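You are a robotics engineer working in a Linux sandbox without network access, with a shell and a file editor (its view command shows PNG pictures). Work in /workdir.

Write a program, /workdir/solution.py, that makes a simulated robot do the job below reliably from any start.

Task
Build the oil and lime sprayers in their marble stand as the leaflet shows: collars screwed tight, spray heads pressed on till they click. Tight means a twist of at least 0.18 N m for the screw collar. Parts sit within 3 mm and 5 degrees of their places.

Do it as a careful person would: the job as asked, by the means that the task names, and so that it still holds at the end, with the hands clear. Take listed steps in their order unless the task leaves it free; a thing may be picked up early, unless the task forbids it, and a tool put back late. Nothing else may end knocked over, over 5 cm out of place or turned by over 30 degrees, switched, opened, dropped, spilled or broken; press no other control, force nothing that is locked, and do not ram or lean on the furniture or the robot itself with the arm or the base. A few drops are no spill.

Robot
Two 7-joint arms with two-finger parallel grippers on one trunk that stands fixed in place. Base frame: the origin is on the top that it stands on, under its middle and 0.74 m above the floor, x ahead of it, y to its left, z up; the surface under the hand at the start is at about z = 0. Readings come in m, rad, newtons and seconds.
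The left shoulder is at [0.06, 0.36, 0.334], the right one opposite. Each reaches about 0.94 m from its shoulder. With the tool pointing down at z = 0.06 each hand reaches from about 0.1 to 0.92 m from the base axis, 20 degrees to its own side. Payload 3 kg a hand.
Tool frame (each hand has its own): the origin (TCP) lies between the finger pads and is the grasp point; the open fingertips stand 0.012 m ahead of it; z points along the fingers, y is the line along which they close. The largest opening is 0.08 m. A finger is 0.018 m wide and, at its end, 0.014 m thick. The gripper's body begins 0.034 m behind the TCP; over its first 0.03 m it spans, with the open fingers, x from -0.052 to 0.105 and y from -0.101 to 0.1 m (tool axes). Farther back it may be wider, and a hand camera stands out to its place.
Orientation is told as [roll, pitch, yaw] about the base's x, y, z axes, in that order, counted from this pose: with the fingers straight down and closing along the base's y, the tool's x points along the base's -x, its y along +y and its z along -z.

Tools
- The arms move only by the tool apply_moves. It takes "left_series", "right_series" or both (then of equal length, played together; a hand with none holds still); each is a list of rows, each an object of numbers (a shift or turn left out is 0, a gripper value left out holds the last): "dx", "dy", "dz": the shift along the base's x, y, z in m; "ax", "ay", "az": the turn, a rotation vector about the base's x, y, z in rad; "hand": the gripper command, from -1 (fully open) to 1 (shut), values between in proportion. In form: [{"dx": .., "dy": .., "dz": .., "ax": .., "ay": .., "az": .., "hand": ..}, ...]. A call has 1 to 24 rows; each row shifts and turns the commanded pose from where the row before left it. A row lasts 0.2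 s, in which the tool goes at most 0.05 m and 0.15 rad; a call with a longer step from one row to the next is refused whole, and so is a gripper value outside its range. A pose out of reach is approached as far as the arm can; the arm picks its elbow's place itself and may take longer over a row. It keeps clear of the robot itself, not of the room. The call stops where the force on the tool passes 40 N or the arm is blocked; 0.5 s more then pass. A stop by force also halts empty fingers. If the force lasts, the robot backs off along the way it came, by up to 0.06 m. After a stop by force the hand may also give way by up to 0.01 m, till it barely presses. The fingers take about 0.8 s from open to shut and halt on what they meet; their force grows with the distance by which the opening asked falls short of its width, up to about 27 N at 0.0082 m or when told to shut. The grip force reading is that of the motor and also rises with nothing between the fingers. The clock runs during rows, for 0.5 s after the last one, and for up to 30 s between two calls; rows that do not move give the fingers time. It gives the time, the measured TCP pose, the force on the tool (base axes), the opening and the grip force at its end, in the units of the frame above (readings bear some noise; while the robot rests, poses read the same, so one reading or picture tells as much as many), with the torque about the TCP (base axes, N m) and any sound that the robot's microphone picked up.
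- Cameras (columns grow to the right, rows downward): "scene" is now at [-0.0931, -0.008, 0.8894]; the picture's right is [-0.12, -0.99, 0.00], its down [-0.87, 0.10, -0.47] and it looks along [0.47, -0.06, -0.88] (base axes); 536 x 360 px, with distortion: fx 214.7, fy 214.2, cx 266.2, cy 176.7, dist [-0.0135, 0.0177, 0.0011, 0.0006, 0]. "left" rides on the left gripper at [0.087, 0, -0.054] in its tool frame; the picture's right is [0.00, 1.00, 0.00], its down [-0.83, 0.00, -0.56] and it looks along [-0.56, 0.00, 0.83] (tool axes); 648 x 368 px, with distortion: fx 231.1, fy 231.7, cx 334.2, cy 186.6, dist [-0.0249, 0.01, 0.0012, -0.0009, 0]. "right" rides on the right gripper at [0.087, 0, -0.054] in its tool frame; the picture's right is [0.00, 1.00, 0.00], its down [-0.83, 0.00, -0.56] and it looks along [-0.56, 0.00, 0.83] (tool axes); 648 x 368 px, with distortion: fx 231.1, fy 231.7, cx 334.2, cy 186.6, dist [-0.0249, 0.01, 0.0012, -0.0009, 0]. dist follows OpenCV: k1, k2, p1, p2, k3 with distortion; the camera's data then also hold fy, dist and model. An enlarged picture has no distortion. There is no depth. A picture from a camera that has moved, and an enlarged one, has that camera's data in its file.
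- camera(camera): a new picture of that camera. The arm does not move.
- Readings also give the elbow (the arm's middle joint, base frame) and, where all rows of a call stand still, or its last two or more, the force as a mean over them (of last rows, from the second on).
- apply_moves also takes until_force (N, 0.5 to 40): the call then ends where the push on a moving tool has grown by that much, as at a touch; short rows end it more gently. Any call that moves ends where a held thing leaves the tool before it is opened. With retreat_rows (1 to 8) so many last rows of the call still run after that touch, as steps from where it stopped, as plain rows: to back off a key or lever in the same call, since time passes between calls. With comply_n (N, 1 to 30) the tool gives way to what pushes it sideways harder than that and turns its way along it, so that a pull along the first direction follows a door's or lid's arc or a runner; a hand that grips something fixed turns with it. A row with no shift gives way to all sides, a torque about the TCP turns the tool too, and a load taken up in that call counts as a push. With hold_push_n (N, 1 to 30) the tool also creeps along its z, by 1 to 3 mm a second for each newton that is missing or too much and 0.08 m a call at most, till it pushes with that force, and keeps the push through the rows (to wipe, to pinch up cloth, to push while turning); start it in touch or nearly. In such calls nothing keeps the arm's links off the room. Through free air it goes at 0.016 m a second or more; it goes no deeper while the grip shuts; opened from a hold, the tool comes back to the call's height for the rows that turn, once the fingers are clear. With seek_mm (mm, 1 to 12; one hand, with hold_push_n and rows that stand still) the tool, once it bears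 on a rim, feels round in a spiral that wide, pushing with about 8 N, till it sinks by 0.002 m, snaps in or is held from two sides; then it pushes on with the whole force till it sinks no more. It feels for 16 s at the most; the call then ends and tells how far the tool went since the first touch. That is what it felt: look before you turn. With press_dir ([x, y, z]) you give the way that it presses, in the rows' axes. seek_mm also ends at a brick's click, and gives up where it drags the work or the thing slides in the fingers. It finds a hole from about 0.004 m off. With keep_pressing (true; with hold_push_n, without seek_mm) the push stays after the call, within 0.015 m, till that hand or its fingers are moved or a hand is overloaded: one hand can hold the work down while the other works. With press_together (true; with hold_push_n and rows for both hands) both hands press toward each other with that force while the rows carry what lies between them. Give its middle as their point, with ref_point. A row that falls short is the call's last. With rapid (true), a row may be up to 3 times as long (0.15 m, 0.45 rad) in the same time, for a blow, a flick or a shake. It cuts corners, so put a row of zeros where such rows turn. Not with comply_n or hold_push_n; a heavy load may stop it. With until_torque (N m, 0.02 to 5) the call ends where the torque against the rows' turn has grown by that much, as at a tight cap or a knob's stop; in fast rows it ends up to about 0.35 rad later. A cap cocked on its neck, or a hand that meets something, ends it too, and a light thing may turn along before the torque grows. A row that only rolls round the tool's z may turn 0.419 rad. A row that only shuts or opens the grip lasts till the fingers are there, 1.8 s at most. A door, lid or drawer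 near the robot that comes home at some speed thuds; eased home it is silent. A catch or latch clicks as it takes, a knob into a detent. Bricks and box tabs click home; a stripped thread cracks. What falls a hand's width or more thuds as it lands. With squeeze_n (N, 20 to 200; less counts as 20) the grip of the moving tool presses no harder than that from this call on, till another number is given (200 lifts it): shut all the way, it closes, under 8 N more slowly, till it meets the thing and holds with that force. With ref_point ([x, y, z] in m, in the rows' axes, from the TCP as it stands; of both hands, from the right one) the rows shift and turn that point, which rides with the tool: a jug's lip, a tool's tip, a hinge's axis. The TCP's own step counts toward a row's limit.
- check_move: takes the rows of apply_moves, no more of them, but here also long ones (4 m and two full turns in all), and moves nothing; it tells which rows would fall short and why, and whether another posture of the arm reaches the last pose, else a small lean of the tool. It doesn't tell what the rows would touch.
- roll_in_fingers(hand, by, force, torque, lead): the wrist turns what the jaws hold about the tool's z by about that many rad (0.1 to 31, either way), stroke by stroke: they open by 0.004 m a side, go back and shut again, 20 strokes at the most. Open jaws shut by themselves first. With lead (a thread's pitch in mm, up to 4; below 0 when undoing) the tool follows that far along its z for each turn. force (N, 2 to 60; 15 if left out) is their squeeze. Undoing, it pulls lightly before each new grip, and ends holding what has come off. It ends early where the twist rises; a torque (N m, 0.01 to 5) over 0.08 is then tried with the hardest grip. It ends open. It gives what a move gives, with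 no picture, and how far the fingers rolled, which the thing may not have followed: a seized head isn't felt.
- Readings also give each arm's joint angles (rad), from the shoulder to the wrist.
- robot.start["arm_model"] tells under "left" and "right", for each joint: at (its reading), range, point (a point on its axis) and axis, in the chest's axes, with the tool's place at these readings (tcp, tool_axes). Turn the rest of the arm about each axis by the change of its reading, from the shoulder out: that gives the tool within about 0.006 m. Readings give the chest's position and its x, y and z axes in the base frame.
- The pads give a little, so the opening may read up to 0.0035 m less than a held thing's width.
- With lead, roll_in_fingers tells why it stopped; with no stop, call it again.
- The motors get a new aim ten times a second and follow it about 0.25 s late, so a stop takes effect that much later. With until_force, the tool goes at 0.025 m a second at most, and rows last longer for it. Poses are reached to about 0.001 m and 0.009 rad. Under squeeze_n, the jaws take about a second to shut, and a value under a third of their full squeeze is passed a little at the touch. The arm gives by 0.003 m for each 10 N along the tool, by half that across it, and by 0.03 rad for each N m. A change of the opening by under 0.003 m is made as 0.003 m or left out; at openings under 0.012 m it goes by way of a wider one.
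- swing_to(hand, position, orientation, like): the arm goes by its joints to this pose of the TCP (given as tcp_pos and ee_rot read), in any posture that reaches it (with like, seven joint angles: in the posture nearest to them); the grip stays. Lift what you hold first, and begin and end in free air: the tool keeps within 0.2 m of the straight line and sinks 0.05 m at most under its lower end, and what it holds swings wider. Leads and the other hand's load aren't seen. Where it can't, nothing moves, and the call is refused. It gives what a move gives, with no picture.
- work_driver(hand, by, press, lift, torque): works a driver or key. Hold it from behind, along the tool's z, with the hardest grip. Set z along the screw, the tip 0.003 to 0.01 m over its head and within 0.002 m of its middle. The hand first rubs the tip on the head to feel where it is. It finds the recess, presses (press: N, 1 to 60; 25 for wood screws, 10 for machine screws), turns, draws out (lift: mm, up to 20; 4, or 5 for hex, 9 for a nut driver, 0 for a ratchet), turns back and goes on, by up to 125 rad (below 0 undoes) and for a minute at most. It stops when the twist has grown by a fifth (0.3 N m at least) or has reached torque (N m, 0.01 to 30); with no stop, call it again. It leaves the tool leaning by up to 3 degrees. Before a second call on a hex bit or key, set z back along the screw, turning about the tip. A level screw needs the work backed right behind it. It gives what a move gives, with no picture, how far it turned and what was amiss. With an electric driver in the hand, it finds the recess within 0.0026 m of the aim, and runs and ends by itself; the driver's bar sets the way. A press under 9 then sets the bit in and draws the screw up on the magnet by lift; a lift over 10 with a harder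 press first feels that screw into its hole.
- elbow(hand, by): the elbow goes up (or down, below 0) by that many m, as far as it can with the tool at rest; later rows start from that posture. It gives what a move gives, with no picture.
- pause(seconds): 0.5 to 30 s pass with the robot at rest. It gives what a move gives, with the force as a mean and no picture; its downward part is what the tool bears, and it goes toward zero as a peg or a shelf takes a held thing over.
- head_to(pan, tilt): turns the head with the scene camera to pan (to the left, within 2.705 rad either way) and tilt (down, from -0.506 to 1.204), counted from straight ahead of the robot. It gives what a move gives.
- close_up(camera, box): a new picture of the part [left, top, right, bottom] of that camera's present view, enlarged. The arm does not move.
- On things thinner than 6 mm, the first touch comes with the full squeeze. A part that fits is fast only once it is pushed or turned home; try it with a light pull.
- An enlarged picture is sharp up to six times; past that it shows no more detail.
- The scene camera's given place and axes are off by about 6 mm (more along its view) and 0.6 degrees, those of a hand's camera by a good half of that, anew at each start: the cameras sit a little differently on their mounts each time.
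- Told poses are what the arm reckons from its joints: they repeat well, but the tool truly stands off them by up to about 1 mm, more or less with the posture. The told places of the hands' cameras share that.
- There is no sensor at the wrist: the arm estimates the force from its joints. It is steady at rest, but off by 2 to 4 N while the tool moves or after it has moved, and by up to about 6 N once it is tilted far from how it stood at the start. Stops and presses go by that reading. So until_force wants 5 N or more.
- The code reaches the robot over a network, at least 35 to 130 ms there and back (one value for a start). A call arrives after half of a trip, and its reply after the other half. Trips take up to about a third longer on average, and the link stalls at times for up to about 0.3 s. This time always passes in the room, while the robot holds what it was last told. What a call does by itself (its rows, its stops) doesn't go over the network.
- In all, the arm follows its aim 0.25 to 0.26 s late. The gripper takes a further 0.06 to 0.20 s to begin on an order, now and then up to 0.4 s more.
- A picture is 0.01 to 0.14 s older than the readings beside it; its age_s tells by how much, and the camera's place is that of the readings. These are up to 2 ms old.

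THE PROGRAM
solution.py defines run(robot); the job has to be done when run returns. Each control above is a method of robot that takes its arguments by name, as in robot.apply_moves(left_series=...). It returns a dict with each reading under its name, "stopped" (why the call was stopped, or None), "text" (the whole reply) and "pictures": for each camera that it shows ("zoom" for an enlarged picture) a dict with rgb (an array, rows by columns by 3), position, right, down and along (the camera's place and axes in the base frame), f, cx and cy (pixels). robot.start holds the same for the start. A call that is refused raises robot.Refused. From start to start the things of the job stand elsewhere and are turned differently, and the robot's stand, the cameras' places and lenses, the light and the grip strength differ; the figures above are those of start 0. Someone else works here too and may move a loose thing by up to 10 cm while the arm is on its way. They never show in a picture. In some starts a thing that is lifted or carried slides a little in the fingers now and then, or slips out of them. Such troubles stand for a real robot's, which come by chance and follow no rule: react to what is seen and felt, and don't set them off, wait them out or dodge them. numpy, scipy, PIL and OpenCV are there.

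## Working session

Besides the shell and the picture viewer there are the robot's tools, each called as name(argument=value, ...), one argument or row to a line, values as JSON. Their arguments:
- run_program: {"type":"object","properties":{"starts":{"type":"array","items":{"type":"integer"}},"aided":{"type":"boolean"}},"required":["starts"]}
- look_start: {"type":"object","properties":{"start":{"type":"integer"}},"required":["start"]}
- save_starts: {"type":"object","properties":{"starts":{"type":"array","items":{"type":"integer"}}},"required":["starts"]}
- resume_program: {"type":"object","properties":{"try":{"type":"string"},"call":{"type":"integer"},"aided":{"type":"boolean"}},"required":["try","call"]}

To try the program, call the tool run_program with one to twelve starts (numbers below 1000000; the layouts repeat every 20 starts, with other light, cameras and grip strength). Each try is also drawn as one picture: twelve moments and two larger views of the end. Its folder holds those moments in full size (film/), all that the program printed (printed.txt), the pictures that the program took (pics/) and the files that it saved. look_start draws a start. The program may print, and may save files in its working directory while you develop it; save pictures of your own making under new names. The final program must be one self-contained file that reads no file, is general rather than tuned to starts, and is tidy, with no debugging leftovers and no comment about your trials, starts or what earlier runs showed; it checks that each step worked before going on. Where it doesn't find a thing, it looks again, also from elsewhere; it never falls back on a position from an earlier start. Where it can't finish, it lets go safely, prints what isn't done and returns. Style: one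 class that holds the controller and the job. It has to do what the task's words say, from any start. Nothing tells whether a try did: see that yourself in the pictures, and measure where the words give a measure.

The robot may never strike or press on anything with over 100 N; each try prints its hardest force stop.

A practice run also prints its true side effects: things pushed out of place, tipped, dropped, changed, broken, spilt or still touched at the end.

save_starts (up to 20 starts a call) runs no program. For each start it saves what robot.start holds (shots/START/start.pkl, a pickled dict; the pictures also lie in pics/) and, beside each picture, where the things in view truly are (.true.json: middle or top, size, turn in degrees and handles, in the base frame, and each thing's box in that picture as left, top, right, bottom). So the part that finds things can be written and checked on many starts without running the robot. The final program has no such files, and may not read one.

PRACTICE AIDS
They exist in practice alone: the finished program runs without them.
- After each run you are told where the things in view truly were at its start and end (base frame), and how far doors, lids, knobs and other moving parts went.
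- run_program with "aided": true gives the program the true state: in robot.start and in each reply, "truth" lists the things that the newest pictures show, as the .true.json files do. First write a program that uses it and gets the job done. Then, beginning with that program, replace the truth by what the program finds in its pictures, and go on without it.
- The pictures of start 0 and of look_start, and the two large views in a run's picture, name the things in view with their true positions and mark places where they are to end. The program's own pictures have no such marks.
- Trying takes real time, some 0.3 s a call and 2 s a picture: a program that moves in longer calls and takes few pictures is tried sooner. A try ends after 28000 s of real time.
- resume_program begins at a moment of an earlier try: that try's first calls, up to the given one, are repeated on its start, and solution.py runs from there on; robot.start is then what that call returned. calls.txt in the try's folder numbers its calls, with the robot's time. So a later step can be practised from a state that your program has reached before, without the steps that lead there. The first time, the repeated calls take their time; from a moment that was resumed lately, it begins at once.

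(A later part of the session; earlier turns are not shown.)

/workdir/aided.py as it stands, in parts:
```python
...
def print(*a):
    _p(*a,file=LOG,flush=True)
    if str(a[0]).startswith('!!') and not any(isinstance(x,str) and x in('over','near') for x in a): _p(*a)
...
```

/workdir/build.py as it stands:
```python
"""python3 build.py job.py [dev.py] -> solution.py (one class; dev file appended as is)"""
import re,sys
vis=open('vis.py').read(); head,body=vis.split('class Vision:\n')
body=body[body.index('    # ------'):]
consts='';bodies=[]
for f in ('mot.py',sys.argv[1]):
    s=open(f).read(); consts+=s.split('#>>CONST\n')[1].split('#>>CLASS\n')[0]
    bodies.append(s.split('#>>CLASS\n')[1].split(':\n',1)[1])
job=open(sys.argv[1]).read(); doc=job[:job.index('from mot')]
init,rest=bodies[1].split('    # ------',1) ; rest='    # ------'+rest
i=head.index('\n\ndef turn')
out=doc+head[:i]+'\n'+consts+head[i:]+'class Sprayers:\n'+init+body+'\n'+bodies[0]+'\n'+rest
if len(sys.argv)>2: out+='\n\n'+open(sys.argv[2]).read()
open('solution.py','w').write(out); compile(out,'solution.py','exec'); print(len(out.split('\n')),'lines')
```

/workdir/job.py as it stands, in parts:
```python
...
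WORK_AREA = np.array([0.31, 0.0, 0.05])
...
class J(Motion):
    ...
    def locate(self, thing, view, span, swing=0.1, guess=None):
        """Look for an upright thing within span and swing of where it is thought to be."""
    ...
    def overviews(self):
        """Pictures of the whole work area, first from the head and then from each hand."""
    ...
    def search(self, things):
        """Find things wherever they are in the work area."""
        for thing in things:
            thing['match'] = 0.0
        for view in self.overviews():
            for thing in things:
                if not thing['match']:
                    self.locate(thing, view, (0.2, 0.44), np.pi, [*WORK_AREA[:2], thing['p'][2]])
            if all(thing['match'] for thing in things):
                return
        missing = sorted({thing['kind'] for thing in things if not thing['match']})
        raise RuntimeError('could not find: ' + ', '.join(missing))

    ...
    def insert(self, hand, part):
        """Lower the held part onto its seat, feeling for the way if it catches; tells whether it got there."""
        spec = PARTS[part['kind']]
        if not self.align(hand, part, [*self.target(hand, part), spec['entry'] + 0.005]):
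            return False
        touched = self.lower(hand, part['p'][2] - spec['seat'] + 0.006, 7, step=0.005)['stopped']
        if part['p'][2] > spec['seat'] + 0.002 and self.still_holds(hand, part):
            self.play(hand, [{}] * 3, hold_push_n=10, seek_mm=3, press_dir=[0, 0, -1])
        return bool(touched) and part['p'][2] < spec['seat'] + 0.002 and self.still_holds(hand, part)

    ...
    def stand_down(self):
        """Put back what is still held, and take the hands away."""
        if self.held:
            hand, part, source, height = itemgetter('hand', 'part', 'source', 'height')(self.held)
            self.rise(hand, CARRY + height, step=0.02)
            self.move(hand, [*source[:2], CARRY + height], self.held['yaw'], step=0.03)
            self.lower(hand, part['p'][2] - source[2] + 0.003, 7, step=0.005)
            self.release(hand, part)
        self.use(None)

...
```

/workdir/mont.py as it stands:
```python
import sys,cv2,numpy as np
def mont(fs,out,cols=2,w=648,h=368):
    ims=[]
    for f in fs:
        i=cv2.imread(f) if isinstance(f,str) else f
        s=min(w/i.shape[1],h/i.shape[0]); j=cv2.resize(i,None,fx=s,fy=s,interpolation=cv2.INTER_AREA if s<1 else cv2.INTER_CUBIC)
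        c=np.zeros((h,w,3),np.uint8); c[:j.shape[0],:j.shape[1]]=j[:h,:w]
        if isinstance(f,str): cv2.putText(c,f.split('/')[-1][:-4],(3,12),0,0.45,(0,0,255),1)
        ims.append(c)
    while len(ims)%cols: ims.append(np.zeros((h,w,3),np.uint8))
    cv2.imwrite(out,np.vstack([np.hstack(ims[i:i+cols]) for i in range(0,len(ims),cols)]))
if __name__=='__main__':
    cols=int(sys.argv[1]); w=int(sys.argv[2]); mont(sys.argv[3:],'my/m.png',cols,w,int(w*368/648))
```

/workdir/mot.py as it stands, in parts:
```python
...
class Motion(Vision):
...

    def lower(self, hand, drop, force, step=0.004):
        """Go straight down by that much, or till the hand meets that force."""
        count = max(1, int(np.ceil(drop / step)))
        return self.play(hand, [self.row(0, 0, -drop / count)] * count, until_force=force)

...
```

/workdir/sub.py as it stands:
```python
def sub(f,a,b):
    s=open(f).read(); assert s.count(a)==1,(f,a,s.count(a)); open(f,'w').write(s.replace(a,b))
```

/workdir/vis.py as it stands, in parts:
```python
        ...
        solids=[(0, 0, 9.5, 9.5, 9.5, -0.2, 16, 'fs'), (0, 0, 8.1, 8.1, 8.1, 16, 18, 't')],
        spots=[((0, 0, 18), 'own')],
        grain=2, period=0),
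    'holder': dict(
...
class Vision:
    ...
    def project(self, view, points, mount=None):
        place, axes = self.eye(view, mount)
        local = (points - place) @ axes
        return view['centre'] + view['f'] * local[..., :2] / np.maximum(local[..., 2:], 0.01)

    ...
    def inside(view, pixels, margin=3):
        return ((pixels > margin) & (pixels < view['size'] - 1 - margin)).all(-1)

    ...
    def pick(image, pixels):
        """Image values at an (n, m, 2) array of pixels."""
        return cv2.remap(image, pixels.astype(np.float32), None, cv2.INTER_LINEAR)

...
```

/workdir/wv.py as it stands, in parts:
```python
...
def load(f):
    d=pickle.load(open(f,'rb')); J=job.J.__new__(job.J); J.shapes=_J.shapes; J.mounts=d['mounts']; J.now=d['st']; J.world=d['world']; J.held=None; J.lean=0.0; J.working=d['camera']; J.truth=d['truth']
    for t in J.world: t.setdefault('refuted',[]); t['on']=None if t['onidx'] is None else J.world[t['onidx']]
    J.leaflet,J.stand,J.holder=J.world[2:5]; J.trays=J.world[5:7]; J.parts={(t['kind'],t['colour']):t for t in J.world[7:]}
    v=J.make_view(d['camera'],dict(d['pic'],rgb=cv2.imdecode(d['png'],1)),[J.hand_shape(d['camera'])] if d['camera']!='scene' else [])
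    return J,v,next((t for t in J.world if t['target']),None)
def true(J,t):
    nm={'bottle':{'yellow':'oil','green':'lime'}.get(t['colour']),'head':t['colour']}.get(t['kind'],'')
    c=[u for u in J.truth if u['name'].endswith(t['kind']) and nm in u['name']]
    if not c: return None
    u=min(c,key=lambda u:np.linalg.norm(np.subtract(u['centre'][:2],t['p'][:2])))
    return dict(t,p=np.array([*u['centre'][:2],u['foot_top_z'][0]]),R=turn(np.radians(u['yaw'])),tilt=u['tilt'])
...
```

View /workdir/my/m.png

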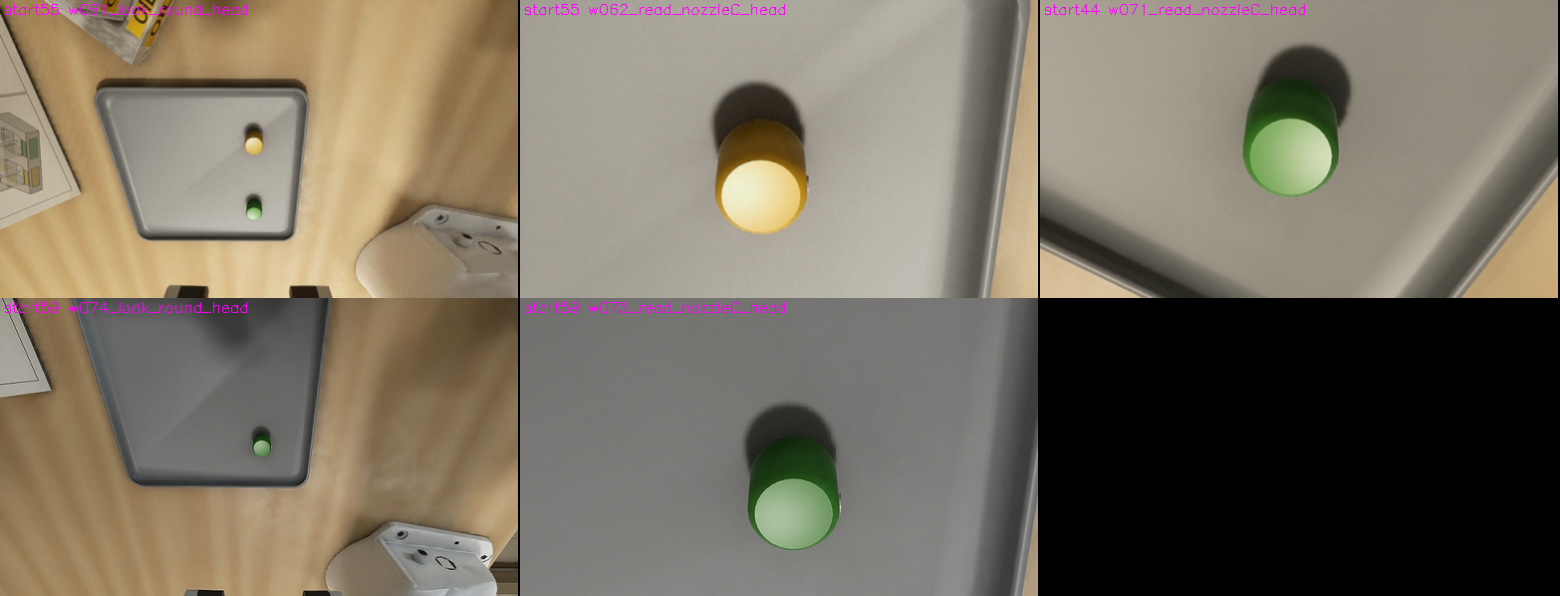

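```bash
cd /workdir && cat t24.py && cat > t25.py <<'EOF'
"""offline: head colour values at true place, top vs sides"""
from wv import *
import collections
res=collections.defaultdict(list)
for f in sorted(glob.glob('runs/02[2379]_*/w*_head.pkl')):
    if not any(k in f for k in ('look_round','read_nozzle','graspC','search')): continue
    J,v,t=load(f); u=true(J,t)
    if u is None or u['p'][2]>0.02: continue
    eye=J.eye(v)[0]; tow=(eye-u['p'])[:2]; a0=np.arctan2(tow[1],tow[0])
    pts=[u['p']+[0,0,0.018]]+[u['p']+[0.0096*np.cos(a0+a),0.0096*np.sin(a0+a),0.009] for a in (-0.6,0,0.6)]
    px=J.project(v,np.array(pts))
    if not J.inside(v,px).all(): continue
    val=J.pick(v[t['colour']],px[None])[0]; rgb=J.pick(v['rgb'],px[None])[0]
    res[t['colour']].append((val[0],val[1:].max(),val[1:].min(),f[5:30],rgb[0],rgb[2]))
for c,r in res.items():
    a=np.array([x[:3] for x in r]); print(c,len(r),'pct 0,5,25,50',np.round(np.percentile(a,[0,5,25,50],axis=0),2).T.tolist())
    for x in sorted(r,key=lambda x:x[1])[:5]: print('  ',np.round(x[:3],2),x[3:])
EOF
python3 t25.py
```

```text
"""offline survey on first search view"""
from wv import *
for f in sorted(glob.glob('runs/%s*/w002_search*'%sys.argv[1]))[int(sys.argv[2])::2]:
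    J,v,t=load(f); out=f[9:16]; t0=time.time(); J.mounts['scene'][:]=0; d=os.path.dirname(f)
    parts=lambda kind:[J.parts[kind,c] for c in SPRAYERS]; off=None
    for t in [J.stand,J.holder,*J.trays,*parts('bottle'),*parts('collar'),*parts('head')]:
        ok=J.locate(t,v,(0.2,0.44),np.pi,[*WORK_AREA[:2],t['p'][2]])
        tr=true(J,t)
        if t['kind'] in('tray','holder'):
            c=[u for n in(('black tray','grey tray') if t['kind']=='tray' else('pump holder',)) if (u:=first_truth(d,n))]
            tr=min((dict(p=np.r_[u['centre'][:2],0]) for u in c),key=lambda u:np.linalg.norm(u['p']-t['p']),default=None)
        if tr is None: out+=' %s?'%t['kind'][:2]; continue
        e=(t['p']-tr['p'])[:2]*1e3; off=e if off is None else off
        out+=' %s%.0f/%.0f%s'%(t['kind'][:2],t['match']*100,np.linalg.norm(e-off),'' if ok else '!!')
    print(out,'%.0fs'%(time.time()-t0),flush=True)
yellow 87 pct 0,5,25,50 [[-0.91, 0.27, 1.66, 2.14], [0.6, 1.23, 1.5, 1.78], [-1.35, -0.4, 0.95, 1.28]]
   [2.9 0.6 0.3] ('029_start55/w073_search_h', array([237. , 190.4,  25.9], dtype=float32), array([145.9, 116.1,  61.7], dtype=float32))
   [2.5 1.1 0.7] ('029_start55/w064_search_h', array([216.4, 169.9,  31.2], dtype=float32), array([72.1, 48.2, 10.3], dtype=float32))
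   [2.5 1.1 0.7] ('029_start55/w067_search_h', array([216. , 170.3,  31.9], dtype=float32), array([72.5, 48.5, 10. ], dtype=float32))
   [1.7 1.1 0.7] ('029_start56/w057_look_rou', array([254.7, 199.5,  62.3], dtype=float32), array([99.1, 66. , 16. ], dtype=float32))
   [1.  1.2 1. ] ('029_start57/w060_read_noz', array([214.4, 176.6,  83.8], dtype=float32), array([67.7, 45.3, 11.6], dtype=float32))
green 73 pct 0,5,25,50 [[-0.02, 0.28, 1.76, 2.34], [2.04, 2.2, 2.49, 2.69], [-1.43, 0.14, 1.78, 2.14]]
   [1.5 2.  0.2] ('029_start56/w069_look_rou', array([105.2, 153.4,  72.3], dtype=float32), array([28.4, 52.2, 18.4], dtype=float32))
   [1.1 2.1 1.4] ('023_start46/w068_look_rou', array([120. , 163.5,  95. ], dtype=float32), array([21., 40., 14.], dtype=float32))
   [2.7 2.1 1.9] ('029_start56/w071_read_noz', array([34.2, 69.9, 19.2], dtype=float32), array([20.8, 38.8, 12. ], dtype=float32))
   [0.8 2.2 1.8] ('029_start44/w072_look_rou', array([133.5, 172.2, 103.5], dtype=float32), array([26.5, 48.9, 15. ], dtype=float32))
   [-0.   2.2  1.8] ('029_start44/w071_read_noz', array([170.2, 195. , 138.2], dtype=float32), array([27. , 48.1, 17. ], dtype=float32))
```

```bash
cd /workdir && cat > t26.py <<'EOF'
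"""offline: locate target part from its logged prior in look_round / close views. usage: kind runs"""
from wv import *
from multiprocessing import Pool
kind=sys.argv[1]
def one(f):
    J,v,t=load(f); u=true(J,t)
    if u is None or u['p'][2]>0.02 or t['on']: return None
    if not J.inside(v,J.project(v,u['p'][None])).all(): return None
    pe=np.linalg.norm((t['p']-u['p'])[:2])
    if 'look_round' in f: ok=J.locate(t,v,0.015) or J.locate(t,v,0.11,np.pi); k='round'
    else: ok=J.locate(t,v,0.008 if 'nozzle' in f else 0.004); k='close'
    return k,f[5:34],ok,t['match'],np.linalg.norm((t['p']-u['p'])[:2])*1e3,pe*1e3
if __name__=='__main__':
    fs=[f for f in sorted(glob.glob('runs/%s_*/w*_%s.pkl'%(sys.argv[2],kind))) if any(k in f for k in ('look_round','read_nozzle','graspC'))]
    R=[r for r in Pool(os.cpu_count()).map(one,fs) if r]
    for k in ('round','close'):
        a=np.array([r[3:5] for r in R if r[0]==k and r[2]]); print(k,len(a),'match pct 0,5,50',np.percentile(a[:,0],[0,5,50]).round(2).tolist(),'err 50,95,100',np.percentile(a[:,1],[50,95,100]).round(1))
    for r in R:
        if not r[2] or r[4]>2: print(r[1],r[2],'m%.2f err %.1f prior %.1f'%r[3:])
EOF
nproc; python3 t26.py head '02[2379]'
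python3 - <<'EOF'
from sub import sub
sub('vis.py',"        spots=[((0, 0, 18), 'own')],\n","        spots=[((0, 0, 18), 'own')] + [((9.6 * np.cos(a), 9.6 * np.sin(a), 9), 'own') for a in np.arange(8) * np.pi / 4],\n")
EOF
python3 t26.py head '02[2379]'
```

```text
2
round 39 match pct 0,5,50 [0.48, 0.52, 0.69] err 50,95,100 [0.8 7.5 7.7]
close 99 match pct 0,5,50 [0.49, 0.75, 0.85] err 50,95,100 [0.7 1.6 7.7]
023_start43/w065_graspC_head. True m0.82 err 2.1 prior 1.8
027_start51/w075_look_round_h True m0.52 err 7.7 prior 1.5
027_start51/w076_read_nozzleC True m0.49 err 7.7 prior 7.7
029_start44/w071_read_nozzleC False m0.73 err 1.2 prior 1.2
029_start55/w061_look_round_h True m0.52 err 7.5 prior 0.5
029_start55/w062_read_nozzleC False m0.52 err 7.5 prior 7.5
029_start55/w063_look_round_h False m0.52 err 7.5 prior 7.5
029_start55/w066_look_round_h False m0.74 err 1.3 prior 1.3
029_start59/w074_look_round_h True m0.48 err 7.7 prior 1.0
029_start59/w075_read_nozzleC False m0.48 err 7.7 prior 7.7
029_start59/w076_look_round_h False m0.48 err 7.7 prior 7.7
round 42 match pct 0,5,50 [0.55, 0.59, 0.71] err 50,95,100 [0.7 1.6 1.9]
close 102 match pct 0,5,50 [0.64, 0.76, 0.85] err 50,95,100 [0.7 1.5 2.1]
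023_start43/w065_graspC_head. True m0.82 err 2.1 prior 1.8
```

```bash
cd /workdir && python3 t26.py collar '02[2379]'; python3 t26.py bottle '02[2379]'; (python3 t24.py '02[379]' 0 > /tmp/a0 & python3 t24.py '02[379]' 1 > /tmp/a1; wait; cat /tmp/a0 /tmp/a1 | sort)
```

```text
round 40 match pct 0,5,50 [0.74, 0.75, 0.8] err 50,95,100 [0.9 1.5 2.2]
close 38 match pct 0,5,50 [0.66, 0.71, 0.85] err 50,95,100 [1.  1.9 2.4]
029_start47/w049_look_round_c True m0.75 err 2.2 prior 2.0
029_start47/w050_graspC_colla True m0.80 err 2.4 prior 2.2
029_start50/w042_graspC_colla True m0.78 err 2.0 prior 0.8
round 44 match pct 0,5,50 [0.48, 0.52, 0.68] err 50,95,100 [0.9 1.7 1.8]
close 44 match pct 0,5,50 [0.65, 0.66, 0.77] err 50,95,100 [0.8 1.7 1.9]
start42 st71/0 ho58/3 tr68/1 tr65/3 bo50/2 bo50/3 co75/3 co74/4 he61/2 he52/3 9s
start43 st61/0 ho57/3 tr62/3 tr56/3 bo42/4 bo54/2 co75/2 co75/3 he61/2 he56/4 9s
start44 st65/0 ho62/3 tr61/3 tr54/8 bo46/2 bo0/338!! co77/4 co75/4 he67/1 he49/2 10s
start45 st69/0 ho60/2 tr68/3 tr60/2 bo45/3 bo52/2 co79/2 co75/2 he58/1 he58/2 9s
start46 st62/0 ho60/6 tr65/8 tr48/1 bo40/3 bo49/2 co79/4 co76/6 he60/1 he56/2 9s
start47 st69/0 ho66/1 tr83/1 tr72/1 bo49/2 bo53/2 co76/1 co75/2 he66/2 he49/2 11s
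start47 st70/0 ho65/1 tr83/1 tr72/1 bo49/2 bo53/2 co76/1 co75/2 he64/2 he49/2 10s
start48 st67/0 ho61/2 tr82/1 tr69/2 bo52/2 bo63/2 co77/2 co75/3 he65/2 he54/2 10s
start49 st65/0 ho62/2 tr92/1 tr74/0 bo47/2 bo45/1 co75/2 co71/3 he0/326!! he52/3 8s
start50 st72/0 ho65/3 tr94/2 tr70/4 bo46/2 bo53/2 co79/1 co79/2 he60/2 he57/2 9s
start50 st72/0 ho65/3 tr94/2 tr70/4 bo46/2 bo53/2 co79/2 co79/1 he66/1 he54/1 9s
start51 st68/0 ho68/1 tr84/2 tr63/1 bo49/1 bo57/1 co83/2 co81/1 he69/1 he61/1 10s
start52 st63/0 ho64/6 tr61/8 tr57/2 bo59/3 bo70/2 co81/4 co77/5 he70/2 he76/3 9s
start53 st64/0 ho68/1 tr75/2 tr63/1 bo43/1 bo51/1 co80/1 co76/1 he62/0 he53/1 9s
start54 st75/0 ho65/3 tr89/2 tr67/4 bo66/4 bo67/2 co75/3 co74/4 he78/3 he61/4 9s
start55 st66/0 ho65/2 tr91/1 tr76/1 bo46/3 bo53/2 co80/2 co78/3 he61/2 he57/3 10s
start55 st66/0 ho65/2 tr91/1 tr76/1 bo46/3 bo53/2 co80/2 co78/3 he64/2 he55/3 9s
start56 st64/0 ho69/2 tr81/0 tr71/1 bo46/4 bo63/1 co78/2 co75/2 he71/1 he54/3 10s
start56 st64/0 ho69/2 tr81/0 tr72/1 bo46/4 bo65/1 co77/2 co74/2 he70/2 he64/3 9s
start57 st68/0 ho65/2 tr76/4 tr56/7 bo51/3 bo47/1 co76/2 co74/2 he65/1 he56/2 11s
start58 st70/0 ho68/2 tr92/1 tr66/3 bo47/1 bo61/0 co79/2 co79/2 he59/0 he56/1 10s
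start59 st77/0 ho66/2 tr61/0 tr57/3 bo50/3 bo53/2 co77/3 co71/3 he69/2 he54/3 11s
```

```bash
cd /workdir && grep -n "40 N\|passed\|blocked" runs/029_start57/log.txt | cut -c1-220; grep -n -B1 -A3 "insert" runs/029_start57/log.txt | head -30 | cut -c1-200; grep -n -i "force" runs/029_start57/calls.txt | head -12 | cut -c1-260
```

```text
108: 179.2  msg apply_moves ['stopped in row 7 (right hand): the force on the tool passed its limit at 40'] F [-1.6  0.7 -1.5]
80- 139.3  msg apply_moves ['stopped in row 7 (right hand): the force on the tool changed by as much as '] F [0.  0.5 2.1]
81: 139.3 insert True foot [330.6  -4.    8.2]
82- 139.3 make_fast True 
83- 143.7  look 020_inspect_bottle
84- 143.7  upd stand/- at [294.5 -11.6   0. ] -169deg m0.77 ERR [ 0.5 -0.6  0. ] 0.2
--
108- 179.2  msg apply_moves ['stopped in row 7 (right hand): the force on the tool passed its limit at 40'] F [-1.6  0.7 -1.5]
109: 179.2 insert True foot [257.9 -18.5   6.9]
110- 179.2 make_fast True 
111- 184.1  look 027_inspect_bottle
112- 184.1  upd stand/- at [294.7 -11.4   0. ] -169deg m0.74 ERR [ 0.7 -0.4  0. ] 0.2
--
135- 215.4  msg apply_moves ['stopped in row 22 (right hand): the force on the tool changed by as much as'] F [1.2 1.  1.2]
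136: 215.4 insert True foot [330.5  -4.1  19. ]
137- 215.4 make_fast True 
138- 219.8  look 034_inspect_pump
139- 219.8  upd stand/- at [294.5 -11.5   0. ] -169deg m0.75 ERR [ 0.5 -0.5  0. ] 0.2
--
163- 258.1  msg apply_moves ['stopped in row 22 (left hand): the force on the tool changed by as much as '] F [ 0.5 -1.6 -1. ]
164: 258.1 insert True foot [259.2 -19.3  18.1]
165- 258.1 make_fast True 
166- 262.7  look 041_inspect_pump
167- 262.7  upd stand/- at [295.6 -12.3   0. ] -169deg m0.80 ERR [ 1.6 -1.3  0. ] 0.1
--
192- 293.6  msg apply_moves ['stopped in row 9 (left hand): the force on the tool changed by as much as w'] F [ 2.3 -3.8  1.2]
193: 293.6 insert True foot [331.1  -4.2 109.8]
194- 362.5   msg roll_in_fingers ['fingers rolled: 17.802', 'strokes: 7'] F [ 0.3 -2.9  0.7]
195- 388.0   msg roll_in_fingers ['fingers rolled: 1.117', 'strokes: 3', 'stopped: the twist at the wrist rose to the torque asked for'] F [ 0.1 -1.8 -1. ]
196- 388.0  screw True foot [331.8  -5.1 100.4]
--
```

```bash
cd /workdir && ls runs/029_start57 | grep -v "^w0"; head -5 runs/029_start57/calls.txt | cut -c1-200; awk '$0 ~ /17[0-9]\.[0-9]/' runs/029_start57/calls.txt | cut -c1-250; cat runs/029_start57/printed.txt | tail -5 | cut -c1-300; grep -h "msg apply_moves" runs/02[79]*/log.txt | sed -E 's/^ *[0-9.]+ +//; s/row [0-9]+/row N/; s/(left|right) hand//; s/F \[.*//' | sort | uniq -c | sort -rn | head
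```

```text
calls.txt
film
film.png
log.txt
pics
printed.txt
solution.py
1 1.2 s apply_moves
2 4.5 s apply_moves
3 5.5 s apply_moves
4 7.9 s apply_moves
5 8.1 s close_up
143 170.7 s apply_moves
144 170.8 s close_up
145 171.0 s close_up
146 173.8 s apply_moves
147 174.8 s apply_moves
148 176.0 s apply_moves
149 177.0 s apply_moves
150 179.2 s apply_moves
     63 msg apply_moves ['stopped in row N (): the force on the tool changed by as much as '] 
     39 msg apply_moves ['stopped in row N (): the force on the tool changed by as much as w'] 
     21 msg apply_moves ['heard: snap'] 
     10 msg apply_moves ['stopped in row N (): the force on the tool changed by as much as'] 
      5 msg apply_moves ['heard: snap', 'stopped in row N (): the force on the tool changed by as much as '] 
      2 msg apply_moves ['stopped in row N (): the held thing left the tool; the commanded '] 
      1 msg apply_moves ['the right tool went since the first touch: [0.0024, 0.0007, 0.0004]'] 
      1 msg apply_moves ['the right tool went since the first touch: [0.0, -0.0038, -0.0005]'] 
      1 msg apply_moves ['the right tool went since the first touch: [-0.0007, -0.0017, -0.0196]', 'stopped in row N (): it sank and bears again, or is held from two'] 
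      1 msg apply_moves ['the right tool went since the first touch: [-0.0006, 0.0002, -0.0078]', 'stopped in row N (): it sank and bears again, or is held from two'] 
```

```bash
cd /workdir && python3 - <<'EOF'
from sub import sub
sub('mot.py','''    def lower(self, hand, drop, force, step=0.004):
        """Go straight down by that much, or till the hand meets that force."""
        count = max(1, int(np.ceil(drop / step)))
''','''    def lower(self, hand, drop, force):
        """Go slowly down by that much, or till the hand meets that force."""
        count = max(1, int(np.ceil(drop / 0.0025)))
''')
sub('job.py',"spec['seat'] + 0.006, 7, step=0.005)","spec['seat'] + 0.006, 7)")
sub('job.py',"source[2] + 0.003, 7, step=0.005)","source[2] + 0.003, 7)")
sub('job.py','''        for view in self.overviews():
            for thing in things:
                if not thing['match']:
                    self.locate(thing, view, (0.2, 0.44), np.pi, [*WORK_AREA[:2], thing['p'][2]])
            if all(thing['match'] for thing in things):
                return
''','''        for _ in range(2):
            for view in self.overviews():
                for thing in things:
                    if not thing['match']:
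                        self.locate(thing, view, (0.2, 0.44), np.pi, [*WORK_AREA[:2], thing['p'][2]])
                if all(thing['match'] for thing in things):
                    return
            for thing in things:
                thing['refuted'].clear()
''')
EOF
python3 build.py job.py dev.py; df -h /workdir | tail -1; du -sh runs
```

```text
1200 lines
/dev/vda        252G  3.9G   78G   5% /
2.4G	runs
```

run_program(
  starts=[60,61,62,63,64,65,66,67,68,69,70,71],
  aided=true,
)

```text
start 60: the program ran to its end; ended at 609 s after 326 calls; force stops 0; side effects: none; picture: runs/030_start60/film.png
truly, at the start (base frame, m): marble stand middle [0.35, -0.095, 0.015], turned -141.0 degrees; oil sprayer bottle middle [0.365, 0.17, 0.056], turned -90.0 degrees; spray pump middle [0.358, -0.26, 0.074], turned -81.0 degrees; lime juice bottle middle [0.365, 0.08, 0.056], turned -90.0 degrees; spray pump middle [0.369, -0.331, 0.074], turned -81.0 degrees; screw collar middle [0.269, -0.27, 0.012], turned -81.0 degrees; yellow spray head middle [0.277, 0.085, 0.013], turned -90.0 degrees; screw collar middle [0.281, -0.349, 0.012], turned -81.0 degrees; green spray head middle [0.277, 0.165, 0.013], turned -90.0 degrees; orange napkin middle [0.464, -0.525, 0.019], its own corners [[0.527, -0.49, 0.018], [0.559, -0.611, 0.021], [0.444, -0.645, 0.001], [0.387, -0.42, 0.001]], 38% lying open; sprayer leaflet middle [0.566, -0.146, 0.133], turned -87.0 degrees; pump holder middle [0.364, -0.295, 0.056], turned -81.0 degrees; black tray middle [0.319, -0.302, 0.007], turned -81.0 degrees; grey tray middle [0.325, 0.125, 0.007], turned -90.0 degrees
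truly, at the end (base frame, m): marble stand middle [0.349, -0.094, 0.015], turned -143.0 degrees; oil sprayer bottle middle [0.379, -0.073, 0.06], turned -143.0 degrees; spray pump middle [0.378, -0.072, 0.079], turned -70.0 degrees; lime juice bottle middle [0.319, -0.116, 0.06], turned -53.0 degrees; spray pump middle [0.319, -0.115, 0.079], turned -166.0 degrees; screw collar middle [0.379, -0.073, 0.109], turned 146.0 degrees; yellow spray head middle [0.378, -0.072, 0.139], turned -145.0 degrees; screw collar middle [0.319, -0.116, 0.109], turned -56.0 degrees; green spray head middle [0.319, -0.115, 0.139], turned -142.0 degrees
83 bottle check_grip; 83 bottle carry;

start 61: the program ran to its end; ended at 693 s after 347 calls; force stops 0; side effects: none; picture: runs/030_start61/film.png
truly, at the start (base frame, m): marble stand middle [0.288, -0.035, 0.015], turned -14.0 degrees; oil sprayer bottle middle [0.365, 0.27, 0.056], turned -90.0 degrees; spray pump middle [0.357, -0.166, 0.074], turned -87.0 degrees; lime juice bottle middle [0.365, 0.18, 0.056], turned -90.0 degrees; spray pump middle [0.36, -0.238, 0.074], turned -87.0 degrees; screw collar middle [0.267, -0.166, 0.012], turned -87.0 degrees; yellow spray head middle [0.277, 0.185, 0.013], turned -90.0 degrees; screw collar middle [0.27, -0.246, 0.012], turned -87.0 degrees; green spray head middle [0.277, 0.265, 0.013], turned -90.0 degrees; sprayer leaflet middle [0.57, -0.005, 0.133], turned -81.0 degrees; orange napkin middle [0.464, -0.425, 0.019], its own corners [[0.526, -0.39, 0.018], [0.559, -0.511, 0.021], [0.444, -0.545, 0.001], [0.387, -0.32, 0.001]], 38% lying open; pump holder middle [0.358, -0.202, 0.056], turned -87.0 degrees; grey tray middle [0.325, 0.225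, 0.007], turned -90.0 degrees; black tray middle [0.313, -0.204, 0.007], turned -87.0 degrees
truly, at the end (base frame, m): marble stand middle [0.288, -0.035, 0.015], turned -14.0 degrees; oil sprayer bottle middle [0.252, -0.026, 0.06], turned -105.0 degrees; lime juice bottle middle [0.324, -0.044, 0.06], turned -103.0 degrees; spray pump middle [0.325, -0.044, 0.079], turned -100.0 degrees; screw collar middle [0.252, -0.026, 0.109], turned -84.0 degrees; yellow spray head middle [0.252, -0.026, 0.139], turned -14.0 degrees; screw collar middle [0.324, -0.044, 0.109], turned 92.0 degrees; green spray head middle [0.325, -0.044, 0.139], turned -14.0 degrees
583 head look_round;

start 62: the program ran to its end; ended at 609 s after 334 calls; force stops 0; side effects: none; picture: runs/030_start62/film.png
truly, at the start (base frame, m): marble stand middle [0.293, 0.024, 0.015], turned -7.0 degrees; oil sprayer bottle middle [0.351, 0.253, 0.056], turned -81.0 degrees; spray pump middle [0.365, -0.167, 0.074], turned -92.0 degrees; lime juice bottle middle [0.365, 0.164, 0.056], turned -81.0 degrees; spray pump middle [0.363, -0.239, 0.074], turned -92.0 degrees; screw collar middle [0.275, -0.161, 0.012], turned -92.0 degrees; yellow spray head middle [0.277, 0.155, 0.013], turned -81.0 degrees; screw collar middle [0.273, -0.241, 0.012], turned -92.0 degrees; green spray head middle [0.265, 0.234, 0.013], turned -81.0 degrees; pump holder middle [0.364, -0.203, 0.056], turned -92.0 degrees; sprayer leaflet middle [0.577, -0.003, 0.133], turned -93.0 degrees; black tray middle [0.319, -0.202, 0.007], turned -92.0 degrees; orange napkin middle [0.464, -0.425, 0.019], its own corners [[0.526, -0.39, 0.018], [0.559, -0.511, 0.021], [0.444, -0.545,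 0.001], [0.387, -0.32, 0.001]], 38% lying open; grey tray middle [0.318, 0.203, 0.007], turned -81.0 degrees
truly, at the end (base frame, m): marble stand middle [0.293, 0.024, 0.015], turned -7.0 degrees; oil sprayer bottle middle [0.256, 0.029, 0.06], turned -97.0 degrees; spray pump middle [0.256, 0.03, 0.079], turned -124.0 degrees; lime juice bottle middle [0.33, 0.02, 0.06], turned -98.0 degrees; spray pump middle [0.33, 0.02, 0.079], turned -103.0 degrees; screw collar middle [0.256, 0.029, 0.109], turned -76.0 degrees; yellow spray head middle [0.256, 0.03, 0.139], turned -7.0 degrees; screw collar middle [0.33, 0.02, 0.109], turned 84.0 degrees; green spray head middle [0.33, 0.02, 0.139], turned -7.0 degrees

start 63: the program ran to its end; ended at 633 s after 325 calls; force stops 0; side effects: none; picture: runs/030_start63/film.png
truly, at the start (base frame, m): marble stand middle [0.327, -0.002, 0.015], turned -156.0 degrees; oil sprayer bottle middle [0.365, 0.238, 0.056], turned -95.0 degrees; spray pump middle [0.36, -0.162, 0.074], turned -83.0 degrees; lime juice bottle middle [0.357, 0.148, 0.056], turned -95.0 degrees; spray pump middle [0.369, -0.233, 0.074], turned -83.0 degrees; screw collar middle [0.27, -0.169, 0.012], turned -83.0 degrees; yellow spray head middle [0.27, 0.16, 0.013], turned -95.0 degrees; screw collar middle [0.28, -0.248, 0.012], turned -83.0 degrees; green spray head middle [0.277, 0.24, 0.013], turned -95.0 degrees; sprayer leaflet middle [0.559, -0.058, 0.133], turned -94.0 degrees; pump holder middle [0.364, -0.198, 0.056], turned -83.0 degrees; grey tray middle [0.321, 0.196, 0.007], turned -95.0 degrees; black tray middle [0.319, -0.203, 0.007], turned -83.0 degrees; orange napkin middle [0.464, -0.425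, 0.019], its own corners [[0.526, -0.39, 0.018], [0.559, -0.511, 0.021], [0.444, -0.545, 0.001], [0.387, -0.32, 0.001]], 38% lying open
truly, at the end (base frame, m): marble stand middle [0.324, 0.001, 0.015], turned -165.0 degrees; oil sprayer bottle middle [0.36, 0.011, 0.06], turned -73.0 degrees; spray pump middle [0.36, 0.011, 0.079], turned -68.0 degrees; lime juice bottle middle [0.289, -0.008, 0.06], turned -165.0 degrees; spray pump middle [0.289, -0.008, 0.079], turned -71.0 degrees; screw collar middle [0.36, 0.011, 0.109], turned 123.0 degrees; yellow spray head middle [0.36, 0.011, 0.139], turned -164.0 degrees; screw collar middle [0.289, -0.008, 0.109], turned -62.0 degrees; green spray head middle [0.289, -0.008, 0.139], turned -164.0 degrees

start 64: the program ran to its end; ended at 251 s after 147 calls; force stops 0; side effects: none; picture: runs/030_start64/film.png
truly, at the start (base frame, m): marble stand middle [0.28, -0.024, 0.015], turned 99.0 degrees; oil sprayer bottle middle [0.315, 0.22, 0.056], turned -90.0 degrees; spray pump middle [0.303, -0.195, 0.074], turned -73.0 degrees; lime juice bottle middle [0.315, 0.13, 0.056], turned -90.0 degrees; spray pump middle [0.325, -0.264, 0.074], turned -73.0 degrees; screw collar middle [0.216, -0.218, 0.012], turned -73.0 degrees; screw collar middle [0.24, -0.294, 0.012], turned -73.0 degrees; sprayer leaflet middle [0.521, -0.009, 0.133], turned -89.0 degrees; pump holder middle [0.314, -0.229, 0.056], turned -73.0 degrees; orange napkin middle [0.414, -0.475, 0.019], its own corners [[0.476, -0.44, 0.018], [0.509, -0.561, 0.021], [0.394, -0.595, 0.001], [0.337, -0.37, 0.001]], 38% lying open; black tray middle [0.271, -0.243, 0.007], turned -73.0 degrees; grey tray middle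 [0.275, 0.175, 0.007], turned -90.0 degrees
truly, at the end (base frame, m): marble stand middle [0.274, -0.026, 0.015], turned 96.0 degrees; oil sprayer bottle middle [0.314, 0.2, 0.056], turned -91.0 degrees; spray pump middle [0.34, -0.184, 0.074], turned -74.0 degrees; lime juice bottle middle [0.315, 0.13, 0.056], turned -90.0 degrees; spray pump middle [0.361, -0.253, 0.074], turned -74.0 degrees; screw collar middle [0.253, -0.206, 0.012], turned -74.0 degrees; screw collar middle [0.276, -0.283, 0.012], turned -74.0 degrees
162 bottle insert; 190 bottle insert; 220 bottle insert; Stopped: the bottle would not go home.
Not done: oil bottle, lime bottle, oil pump, lime pump, oil collar, lime collar, oil head, lime head.

start 65: the program ran to its end; ended at 633 s after 334 calls; force stops 0; side effects: none; picture: runs/030_start65/film.png
truly, at the start (base frame, m): marble stand middle [0.287, -0.013, 0.015], turned 91.0 degrees; oil sprayer bottle middle [0.365, 0.261, 0.056], turned -87.0 degrees; spray pump middle [0.37, -0.169, 0.074], turned -90.0 degrees; lime juice bottle middle [0.369, 0.171, 0.056], turned -87.0 degrees; spray pump middle [0.37, -0.241, 0.074], turned -90.0 degrees; screw collar middle [0.28, -0.165, 0.012], turned -90.0 degrees; yellow spray head middle [0.281, 0.172, 0.013], turned -87.0 degrees; screw collar middle [0.28, -0.245, 0.012], turned -90.0 degrees; green spray head middle [0.277, 0.252, 0.013], turned -87.0 degrees; orange napkin middle [0.464, -0.425, 0.019], its own corners [[0.526, -0.39, 0.018], [0.559, -0.511, 0.021], [0.444, -0.545, 0.001], [0.387, -0.32, 0.001]], 38% lying open; pump holder middle [0.37, -0.205, 0.056], turned -90.0 degrees; sprayer leaflet middle [0.561, -0.001, 0.133],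 turned -89.0 degrees; black tray middle [0.325, -0.205, 0.007], turned -90.0 degrees
truly, at the end (base frame, m): marble stand middle [0.287, -0.013, 0.015], turned 90.0 degrees; oil sprayer bottle middle [0.287, -0.05, 0.06], turned -90.0 degrees; lime juice bottle middle [0.286, 0.024, 0.06], turned -89.0 degrees; spray pump middle [0.286, 0.025, 0.079], turned 180.0 degrees; screw collar middle [0.286, 0.024, 0.109], turned -156.0 degrees; yellow spray head middle [0.287, -0.05, 0.139], turned 92.0 degrees; screw collar middle [0.287, -0.05, 0.109], turned -77.0 degrees; green spray head middle [0.286, 0.025, 0.139], turned 89.0 degrees

start 66: the program ran to its end; ended at 636 s after 333 calls; force stops 0; side effects: none; picture: runs/030_start66/film.png
truly, at the start (base frame, m): marble stand middle [0.345, 0.11, 0.015], turned -14.0 degrees; oil sprayer bottle middle [0.365, 0.32, 0.056], turned -90.0 degrees; spray pump middle [0.371, -0.116, 0.074], turned -89.0 degrees; lime juice bottle middle [0.365, 0.23, 0.056], turned -90.0 degrees; spray pump middle [0.373, -0.188, 0.074], turned -89.0 degrees; screw collar middle [0.281, -0.114, 0.012], turned -89.0 degrees; yellow spray head middle [0.277, 0.235, 0.013], turned -90.0 degrees; screw collar middle [0.283, -0.194, 0.012], turned -89.0 degrees; green spray head middle [0.277, 0.315, 0.013], turned -90.0 degrees; sprayer leaflet middle [0.563, 0.118, 0.133], turned -86.0 degrees; grey tray middle [0.325, 0.275, 0.007], turned -90.0 degrees; pump holder middle [0.372, -0.152, 0.056], turned -89.0 degrees; black tray middle [0.327, -0.153, 0.007], turned -89.0 degrees; orange napkin middle [0.464, -0.375, 0.019], its own corners [[0.526, -0.34, 0.018], [0.559, -0.461, 0.021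], [0.444, -0.495, 0.001], [0.387, -0.27, 0.001]], 38% lying open
truly, at the end (base frame, m): marble stand middle [0.345, 0.113, 0.015], turned -19.0 degrees; oil sprayer bottle middle [0.309, 0.125, 0.06], turned -109.0 degrees; spray pump middle [0.31, 0.125, 0.079], turned -91.0 degrees; lime juice bottle middle [0.38, 0.101, 0.06], turned -108.0 degrees; spray pump middle [0.381, 0.101, 0.079], turned -106.0 degrees; screw collar middle [0.38, 0.101, 0.109], turned 85.0 degrees; yellow spray head middle [0.31, 0.125, 0.139], turned -20.0 degrees; screw collar middle [0.309, 0.125, 0.109], turned -93.0 degrees; green spray head middle [0.381, 0.101, 0.139], turned -15.0 degrees
174 bottle insert;

start 67: the program ran to its end; ended at 637 s after 338 calls; force stops 0; side effects: none; picture: runs/030_start67/film.png
truly, at the start (base frame, m): marble stand middle [0.343, -0.035, 0.015], turned 77.0 degrees; oil sprayer bottle middle [0.365, 0.22, 0.056], turned -90.0 degrees; spray pump middle [0.372, -0.216, 0.074], turned -89.0 degrees; lime juice bottle middle [0.365, 0.13, 0.056], turned -90.0 degrees; spray pump middle [0.372, -0.288, 0.074], turned -89.0 degrees; screw collar middle [0.282, -0.213, 0.012], turned -89.0 degrees; yellow spray head middle [0.277, 0.135, 0.013], turned -90.0 degrees; screw collar middle [0.283, -0.293, 0.012], turned -89.0 degrees; green spray head middle [0.277, 0.215, 0.013], turned -90.0 degrees; sprayer leaflet middle [0.564, -0.048, 0.133], turned -94.0 degrees; grey tray middle [0.325, 0.175, 0.007], turned -90.0 degrees; pump holder middle [0.372, -0.252, 0.056], turned -89.0 degrees; orange napkin middle [0.464, -0.475, 0.019], its own corners [[0.527, -0.44, 0.018], [0.559, -0.561, 0.021],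 [0.444, -0.595, 0.001], [0.387, -0.37, 0.001]], 38% lying open; black tray middle [0.327, -0.252, 0.007], turned -89.0 degrees
truly, at the end (base frame, m): marble stand middle [0.343, -0.035, 0.015], turned 74.0 degrees; oil sprayer bottle middle [0.333, -0.07, 0.06], turned -106.0 degrees; spray pump middle [0.333, -0.07, 0.079], turned -103.0 degrees; lime juice bottle middle [0.353, 0.001, 0.06], turned -106.0 degrees; spray pump middle [0.354, 0.0, 0.079], turned -16.0 degrees; screw collar middle [0.333, -0.07, 0.109], turned -86.0 degrees; yellow spray head middle [0.333, -0.07, 0.139], turned 75.0 degrees; screw collar middle [0.353, 0.001, 0.109], turned 178.0 degrees; green spray head middle [0.354, 0.0, 0.139], turned 74.0 degrees
376 collar make_fast; 380 collar inspect;

start 68: the program ran to its end; ended at 605 s after 321 calls; force stops 0; side effects: none; picture: runs/030_start68/film.png
truly, at the start (base frame, m): marble stand middle [0.352, 0.016, 0.015], turned -74.0 degrees; oil sprayer bottle middle [0.365, 0.27, 0.056], turned -90.0 degrees; spray pump middle [0.372, -0.152, 0.074], turned -91.0 degrees; lime juice bottle middle [0.365, 0.18, 0.056], turned -90.0 degrees; spray pump middle [0.37, -0.224, 0.074], turned -91.0 degrees; screw collar middle [0.282, -0.145, 0.012], turned -91.0 degrees; yellow spray head middle [0.277, 0.185, 0.013], turned -90.0 degrees; screw collar middle [0.28, -0.225, 0.012], turned -91.0 degrees; green spray head middle [0.277, 0.265, 0.013], turned -90.0 degrees; sprayer leaflet middle [0.574, 0.094, 0.133], turned -87.0 degrees; pump holder middle [0.371, -0.188, 0.056], turned -91.0 degrees; orange napkin middle [0.464, -0.425, 0.019], its own corners [[0.526, -0.39, 0.018], [0.559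, -0.511, 0.021], [0.444, -0.545, 0.001], [0.387, -0.32, 0.001]], 38% lying open; black tray middle [0.326, -0.186, 0.007], turned -91.0 degrees; grey tray middle [0.325, 0.225, 0.007], turned -90.0 degrees
truly, at the end (base frame, m): marble stand middle [0.351, 0.017, 0.015], turned -75.0 degrees; oil sprayer bottle middle [0.342, 0.053, 0.06], turned -74.0 degrees; spray pump middle [0.361, -0.02, 0.079], turned -166.0 degrees; lime juice bottle middle [0.361, -0.019, 0.06], turned -75.0 degrees; screw collar middle [0.342, 0.053, 0.109], turned -145.0 degrees; yellow spray head middle [0.343, 0.053, 0.139], turned -77.0 degrees; screw collar middle [0.361, -0.019, 0.109], turned -61.0 degrees; green spray head middle [0.361, -0.02, 0.139], turned -74.0 degrees

start 69: the program ran to its end; ended at 609 s after 318 calls; force stops 0; side effects: none; picture: runs/030_start69/film.png
truly, at the start (base frame, m): marble stand middle [0.371, -0.003, 0.015], turned 68.0 degrees; oil sprayer bottle middle [0.361, 0.256, 0.056], turned -88.0 degrees; spray pump middle [0.37, -0.169, 0.074], turned -90.0 degrees; lime juice bottle middle [0.363, 0.166, 0.056], turned -88.0 degrees; spray pump middle [0.37, -0.241, 0.074], turned -90.0 degrees; screw collar middle [0.28, -0.165, 0.012], turned -90.0 degrees; screw collar middle [0.28, -0.245, 0.012], turned -90.0 degrees; sprayer leaflet middle [0.564, -0.004, 0.133], turned -88.0 degrees; orange napkin middle [0.464, -0.425, 0.019], its own corners [[0.526, -0.39, 0.018], [0.559, -0.511, 0.021], [0.444, -0.545, 0.001], [0.387, -0.32, 0.001]], 38% lying open; grey tray middle [0.322, 0.21, 0.007], turned -88.0 degrees; pump holder middle [0.37, -0.205, 0.056], turned -90.0 degrees
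truly, at the end (base frame, m): marble stand middle [0.371, -0.003, 0.015], turned 68.0 degrees; oil sprayer bottle middle [0.357, -0.037, 0.06], turned -21.0 degrees; spray pump middle [0.385, 0.031, 0.079], turned -108.0 degrees; lime juice bottle middle [0.385, 0.032, 0.06], turned -112.0 degrees; spray pump middle [0.356, -0.037, 0.079], turned -22.0 degrees; screw collar middle [0.385, 0.032, 0.109], turned 179.0 degrees; yellow spray head middle [0.356, -0.037, 0.139], turned 69.0 degrees; screw collar middle [0.357, -0.037, 0.109], turned -99.0 degrees; green spray head middle [0.385, 0.031, 0.139], turned 70.0 degrees

start 70: the program ran to its end; ended at 308 s after 188 calls; force stops 0; side effects: none; picture: runs/030_start70/film.png
truly, at the start (base frame, m): marble stand middle [0.297, 0.01, 0.015], turned 136.0 degrees; oil sprayer bottle middle [0.364, 0.261, 0.056], turned -95.0 degrees; spray pump middle [0.371, -0.152, 0.074], turned -92.0 degrees; lime juice bottle middle [0.356, 0.171, 0.056], turned -95.0 degrees; spray pump middle [0.368, -0.224, 0.074], turned -92.0 degrees; screw collar middle [0.281, -0.144, 0.012], turned -92.0 degrees; yellow spray head middle [0.269, 0.183, 0.013], turned -95.0 degrees; screw collar middle [0.278, -0.224, 0.012], turned -92.0 degrees; green spray head middle [0.276, 0.263, 0.013], turned -95.0 degrees; sprayer leaflet middle [0.566, -0.017, 0.133], turned -89.0 degrees; pump holder middle [0.369, -0.188, 0.056], turned -92.0 degrees; orange napkin middle [0.464, -0.425, 0.019], its own corners [[0.526, -0.39, 0.018], [0.559, -0.511, 0.021], [0.444, -0.545, 0.001], [0.387, -0.32, 0.001]], 38% lying open; black tray middle [0.324, -0.186, 0.007], turned -92.0 degrees; grey tray middle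 [0.32, 0.219, 0.007], turned -95.0 degrees
truly, at the end (base frame, m): marble stand middle [0.297, 0.01, 0.015], turned 136.0 degrees; oil sprayer bottle middle [0.323, -0.016, 0.06], turned -44.0 degrees; spray pump middle [0.323, -0.017, 0.079], turned -131.0 degrees; lime juice bottle middle [0.27, 0.035, 0.06], turned -134.0 degrees; spray pump middle [0.271, 0.036, 0.079], turned -47.0 degrees; screw collar middle [0.32, -0.127, 0.012], turned -93.0 degrees; yellow spray head middle [0.269, 0.183, 0.013], turned -95.0 degrees; screw collar middle [0.343, -0.22, 0.012], turned -92.0 degrees; green spray head middle [0.276, 0.263, 0.013], turned -95.0 degrees
267 collar look_round; 291 collar make_room; Stopped: no hand can get at the collar.
Not done: oil collar, lime collar, oil head, lime head.

start 71: the program ran to its end; ended at 593 s after 307 calls; force stops 0; side effects: none; picture: runs/030_start71/film.png
truly, at the start (base frame, m): marble stand middle [0.355, 0.049, 0.015], turned -19.0 degrees; oil sprayer bottle middle [0.365, 0.27, 0.056], turned -90.0 degrees; spray pump middle [0.366, -0.169, 0.074], turned -91.0 degrees; lime juice bottle middle [0.365, 0.18, 0.056], turned -90.0 degrees; spray pump middle [0.365, -0.241, 0.074], turned -91.0 degrees; screw collar middle [0.276, -0.163, 0.012], turned -91.0 degrees; yellow spray head middle [0.277, 0.185, 0.013], turned -90.0 degrees; screw collar middle [0.275, -0.243, 0.012], turned -91.0 degrees; green spray head middle [0.277, 0.265, 0.013], turned -90.0 degrees; sprayer leaflet middle [0.577, 0.005, 0.133], turned -96.0 degrees; pump holder middle [0.365, -0.205, 0.056], turned -91.0 degrees; orange napkin middle [0.464, -0.425, 0.019], its own corners [[0.526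, -0.39, 0.018], [0.559, -0.511, 0.021], [0.444, -0.545, 0.001], [0.387, -0.32, 0.001]], 38% lying open; grey tray middle [0.325, 0.225, 0.007], turned -90.0 degrees; black tray middle [0.32, -0.204, 0.007], turned -91.0 degrees
truly, at the end (base frame, m): marble stand middle [0.355, 0.051, 0.015], turned -22.0 degrees; oil sprayer bottle middle [0.32, 0.065, 0.06], turned -112.0 degrees; spray pump middle [0.32, 0.066, 0.079], turned -113.0 degrees; lime juice bottle middle [0.39, 0.038, 0.06], turned -111.0 degrees; spray pump middle [0.389, 0.037, 0.079], turned -112.0 degrees; screw collar middle [0.32, 0.065, 0.109], turned -94.0 degrees; yellow spray head middle [0.32, 0.066, 0.139], turned -22.0 degrees; screw collar middle [0.39, 0.038, 0.109], turned 82.0 degrees; green spray head middle [0.389, 0.037, 0.139], turned -20.0 degrees
```

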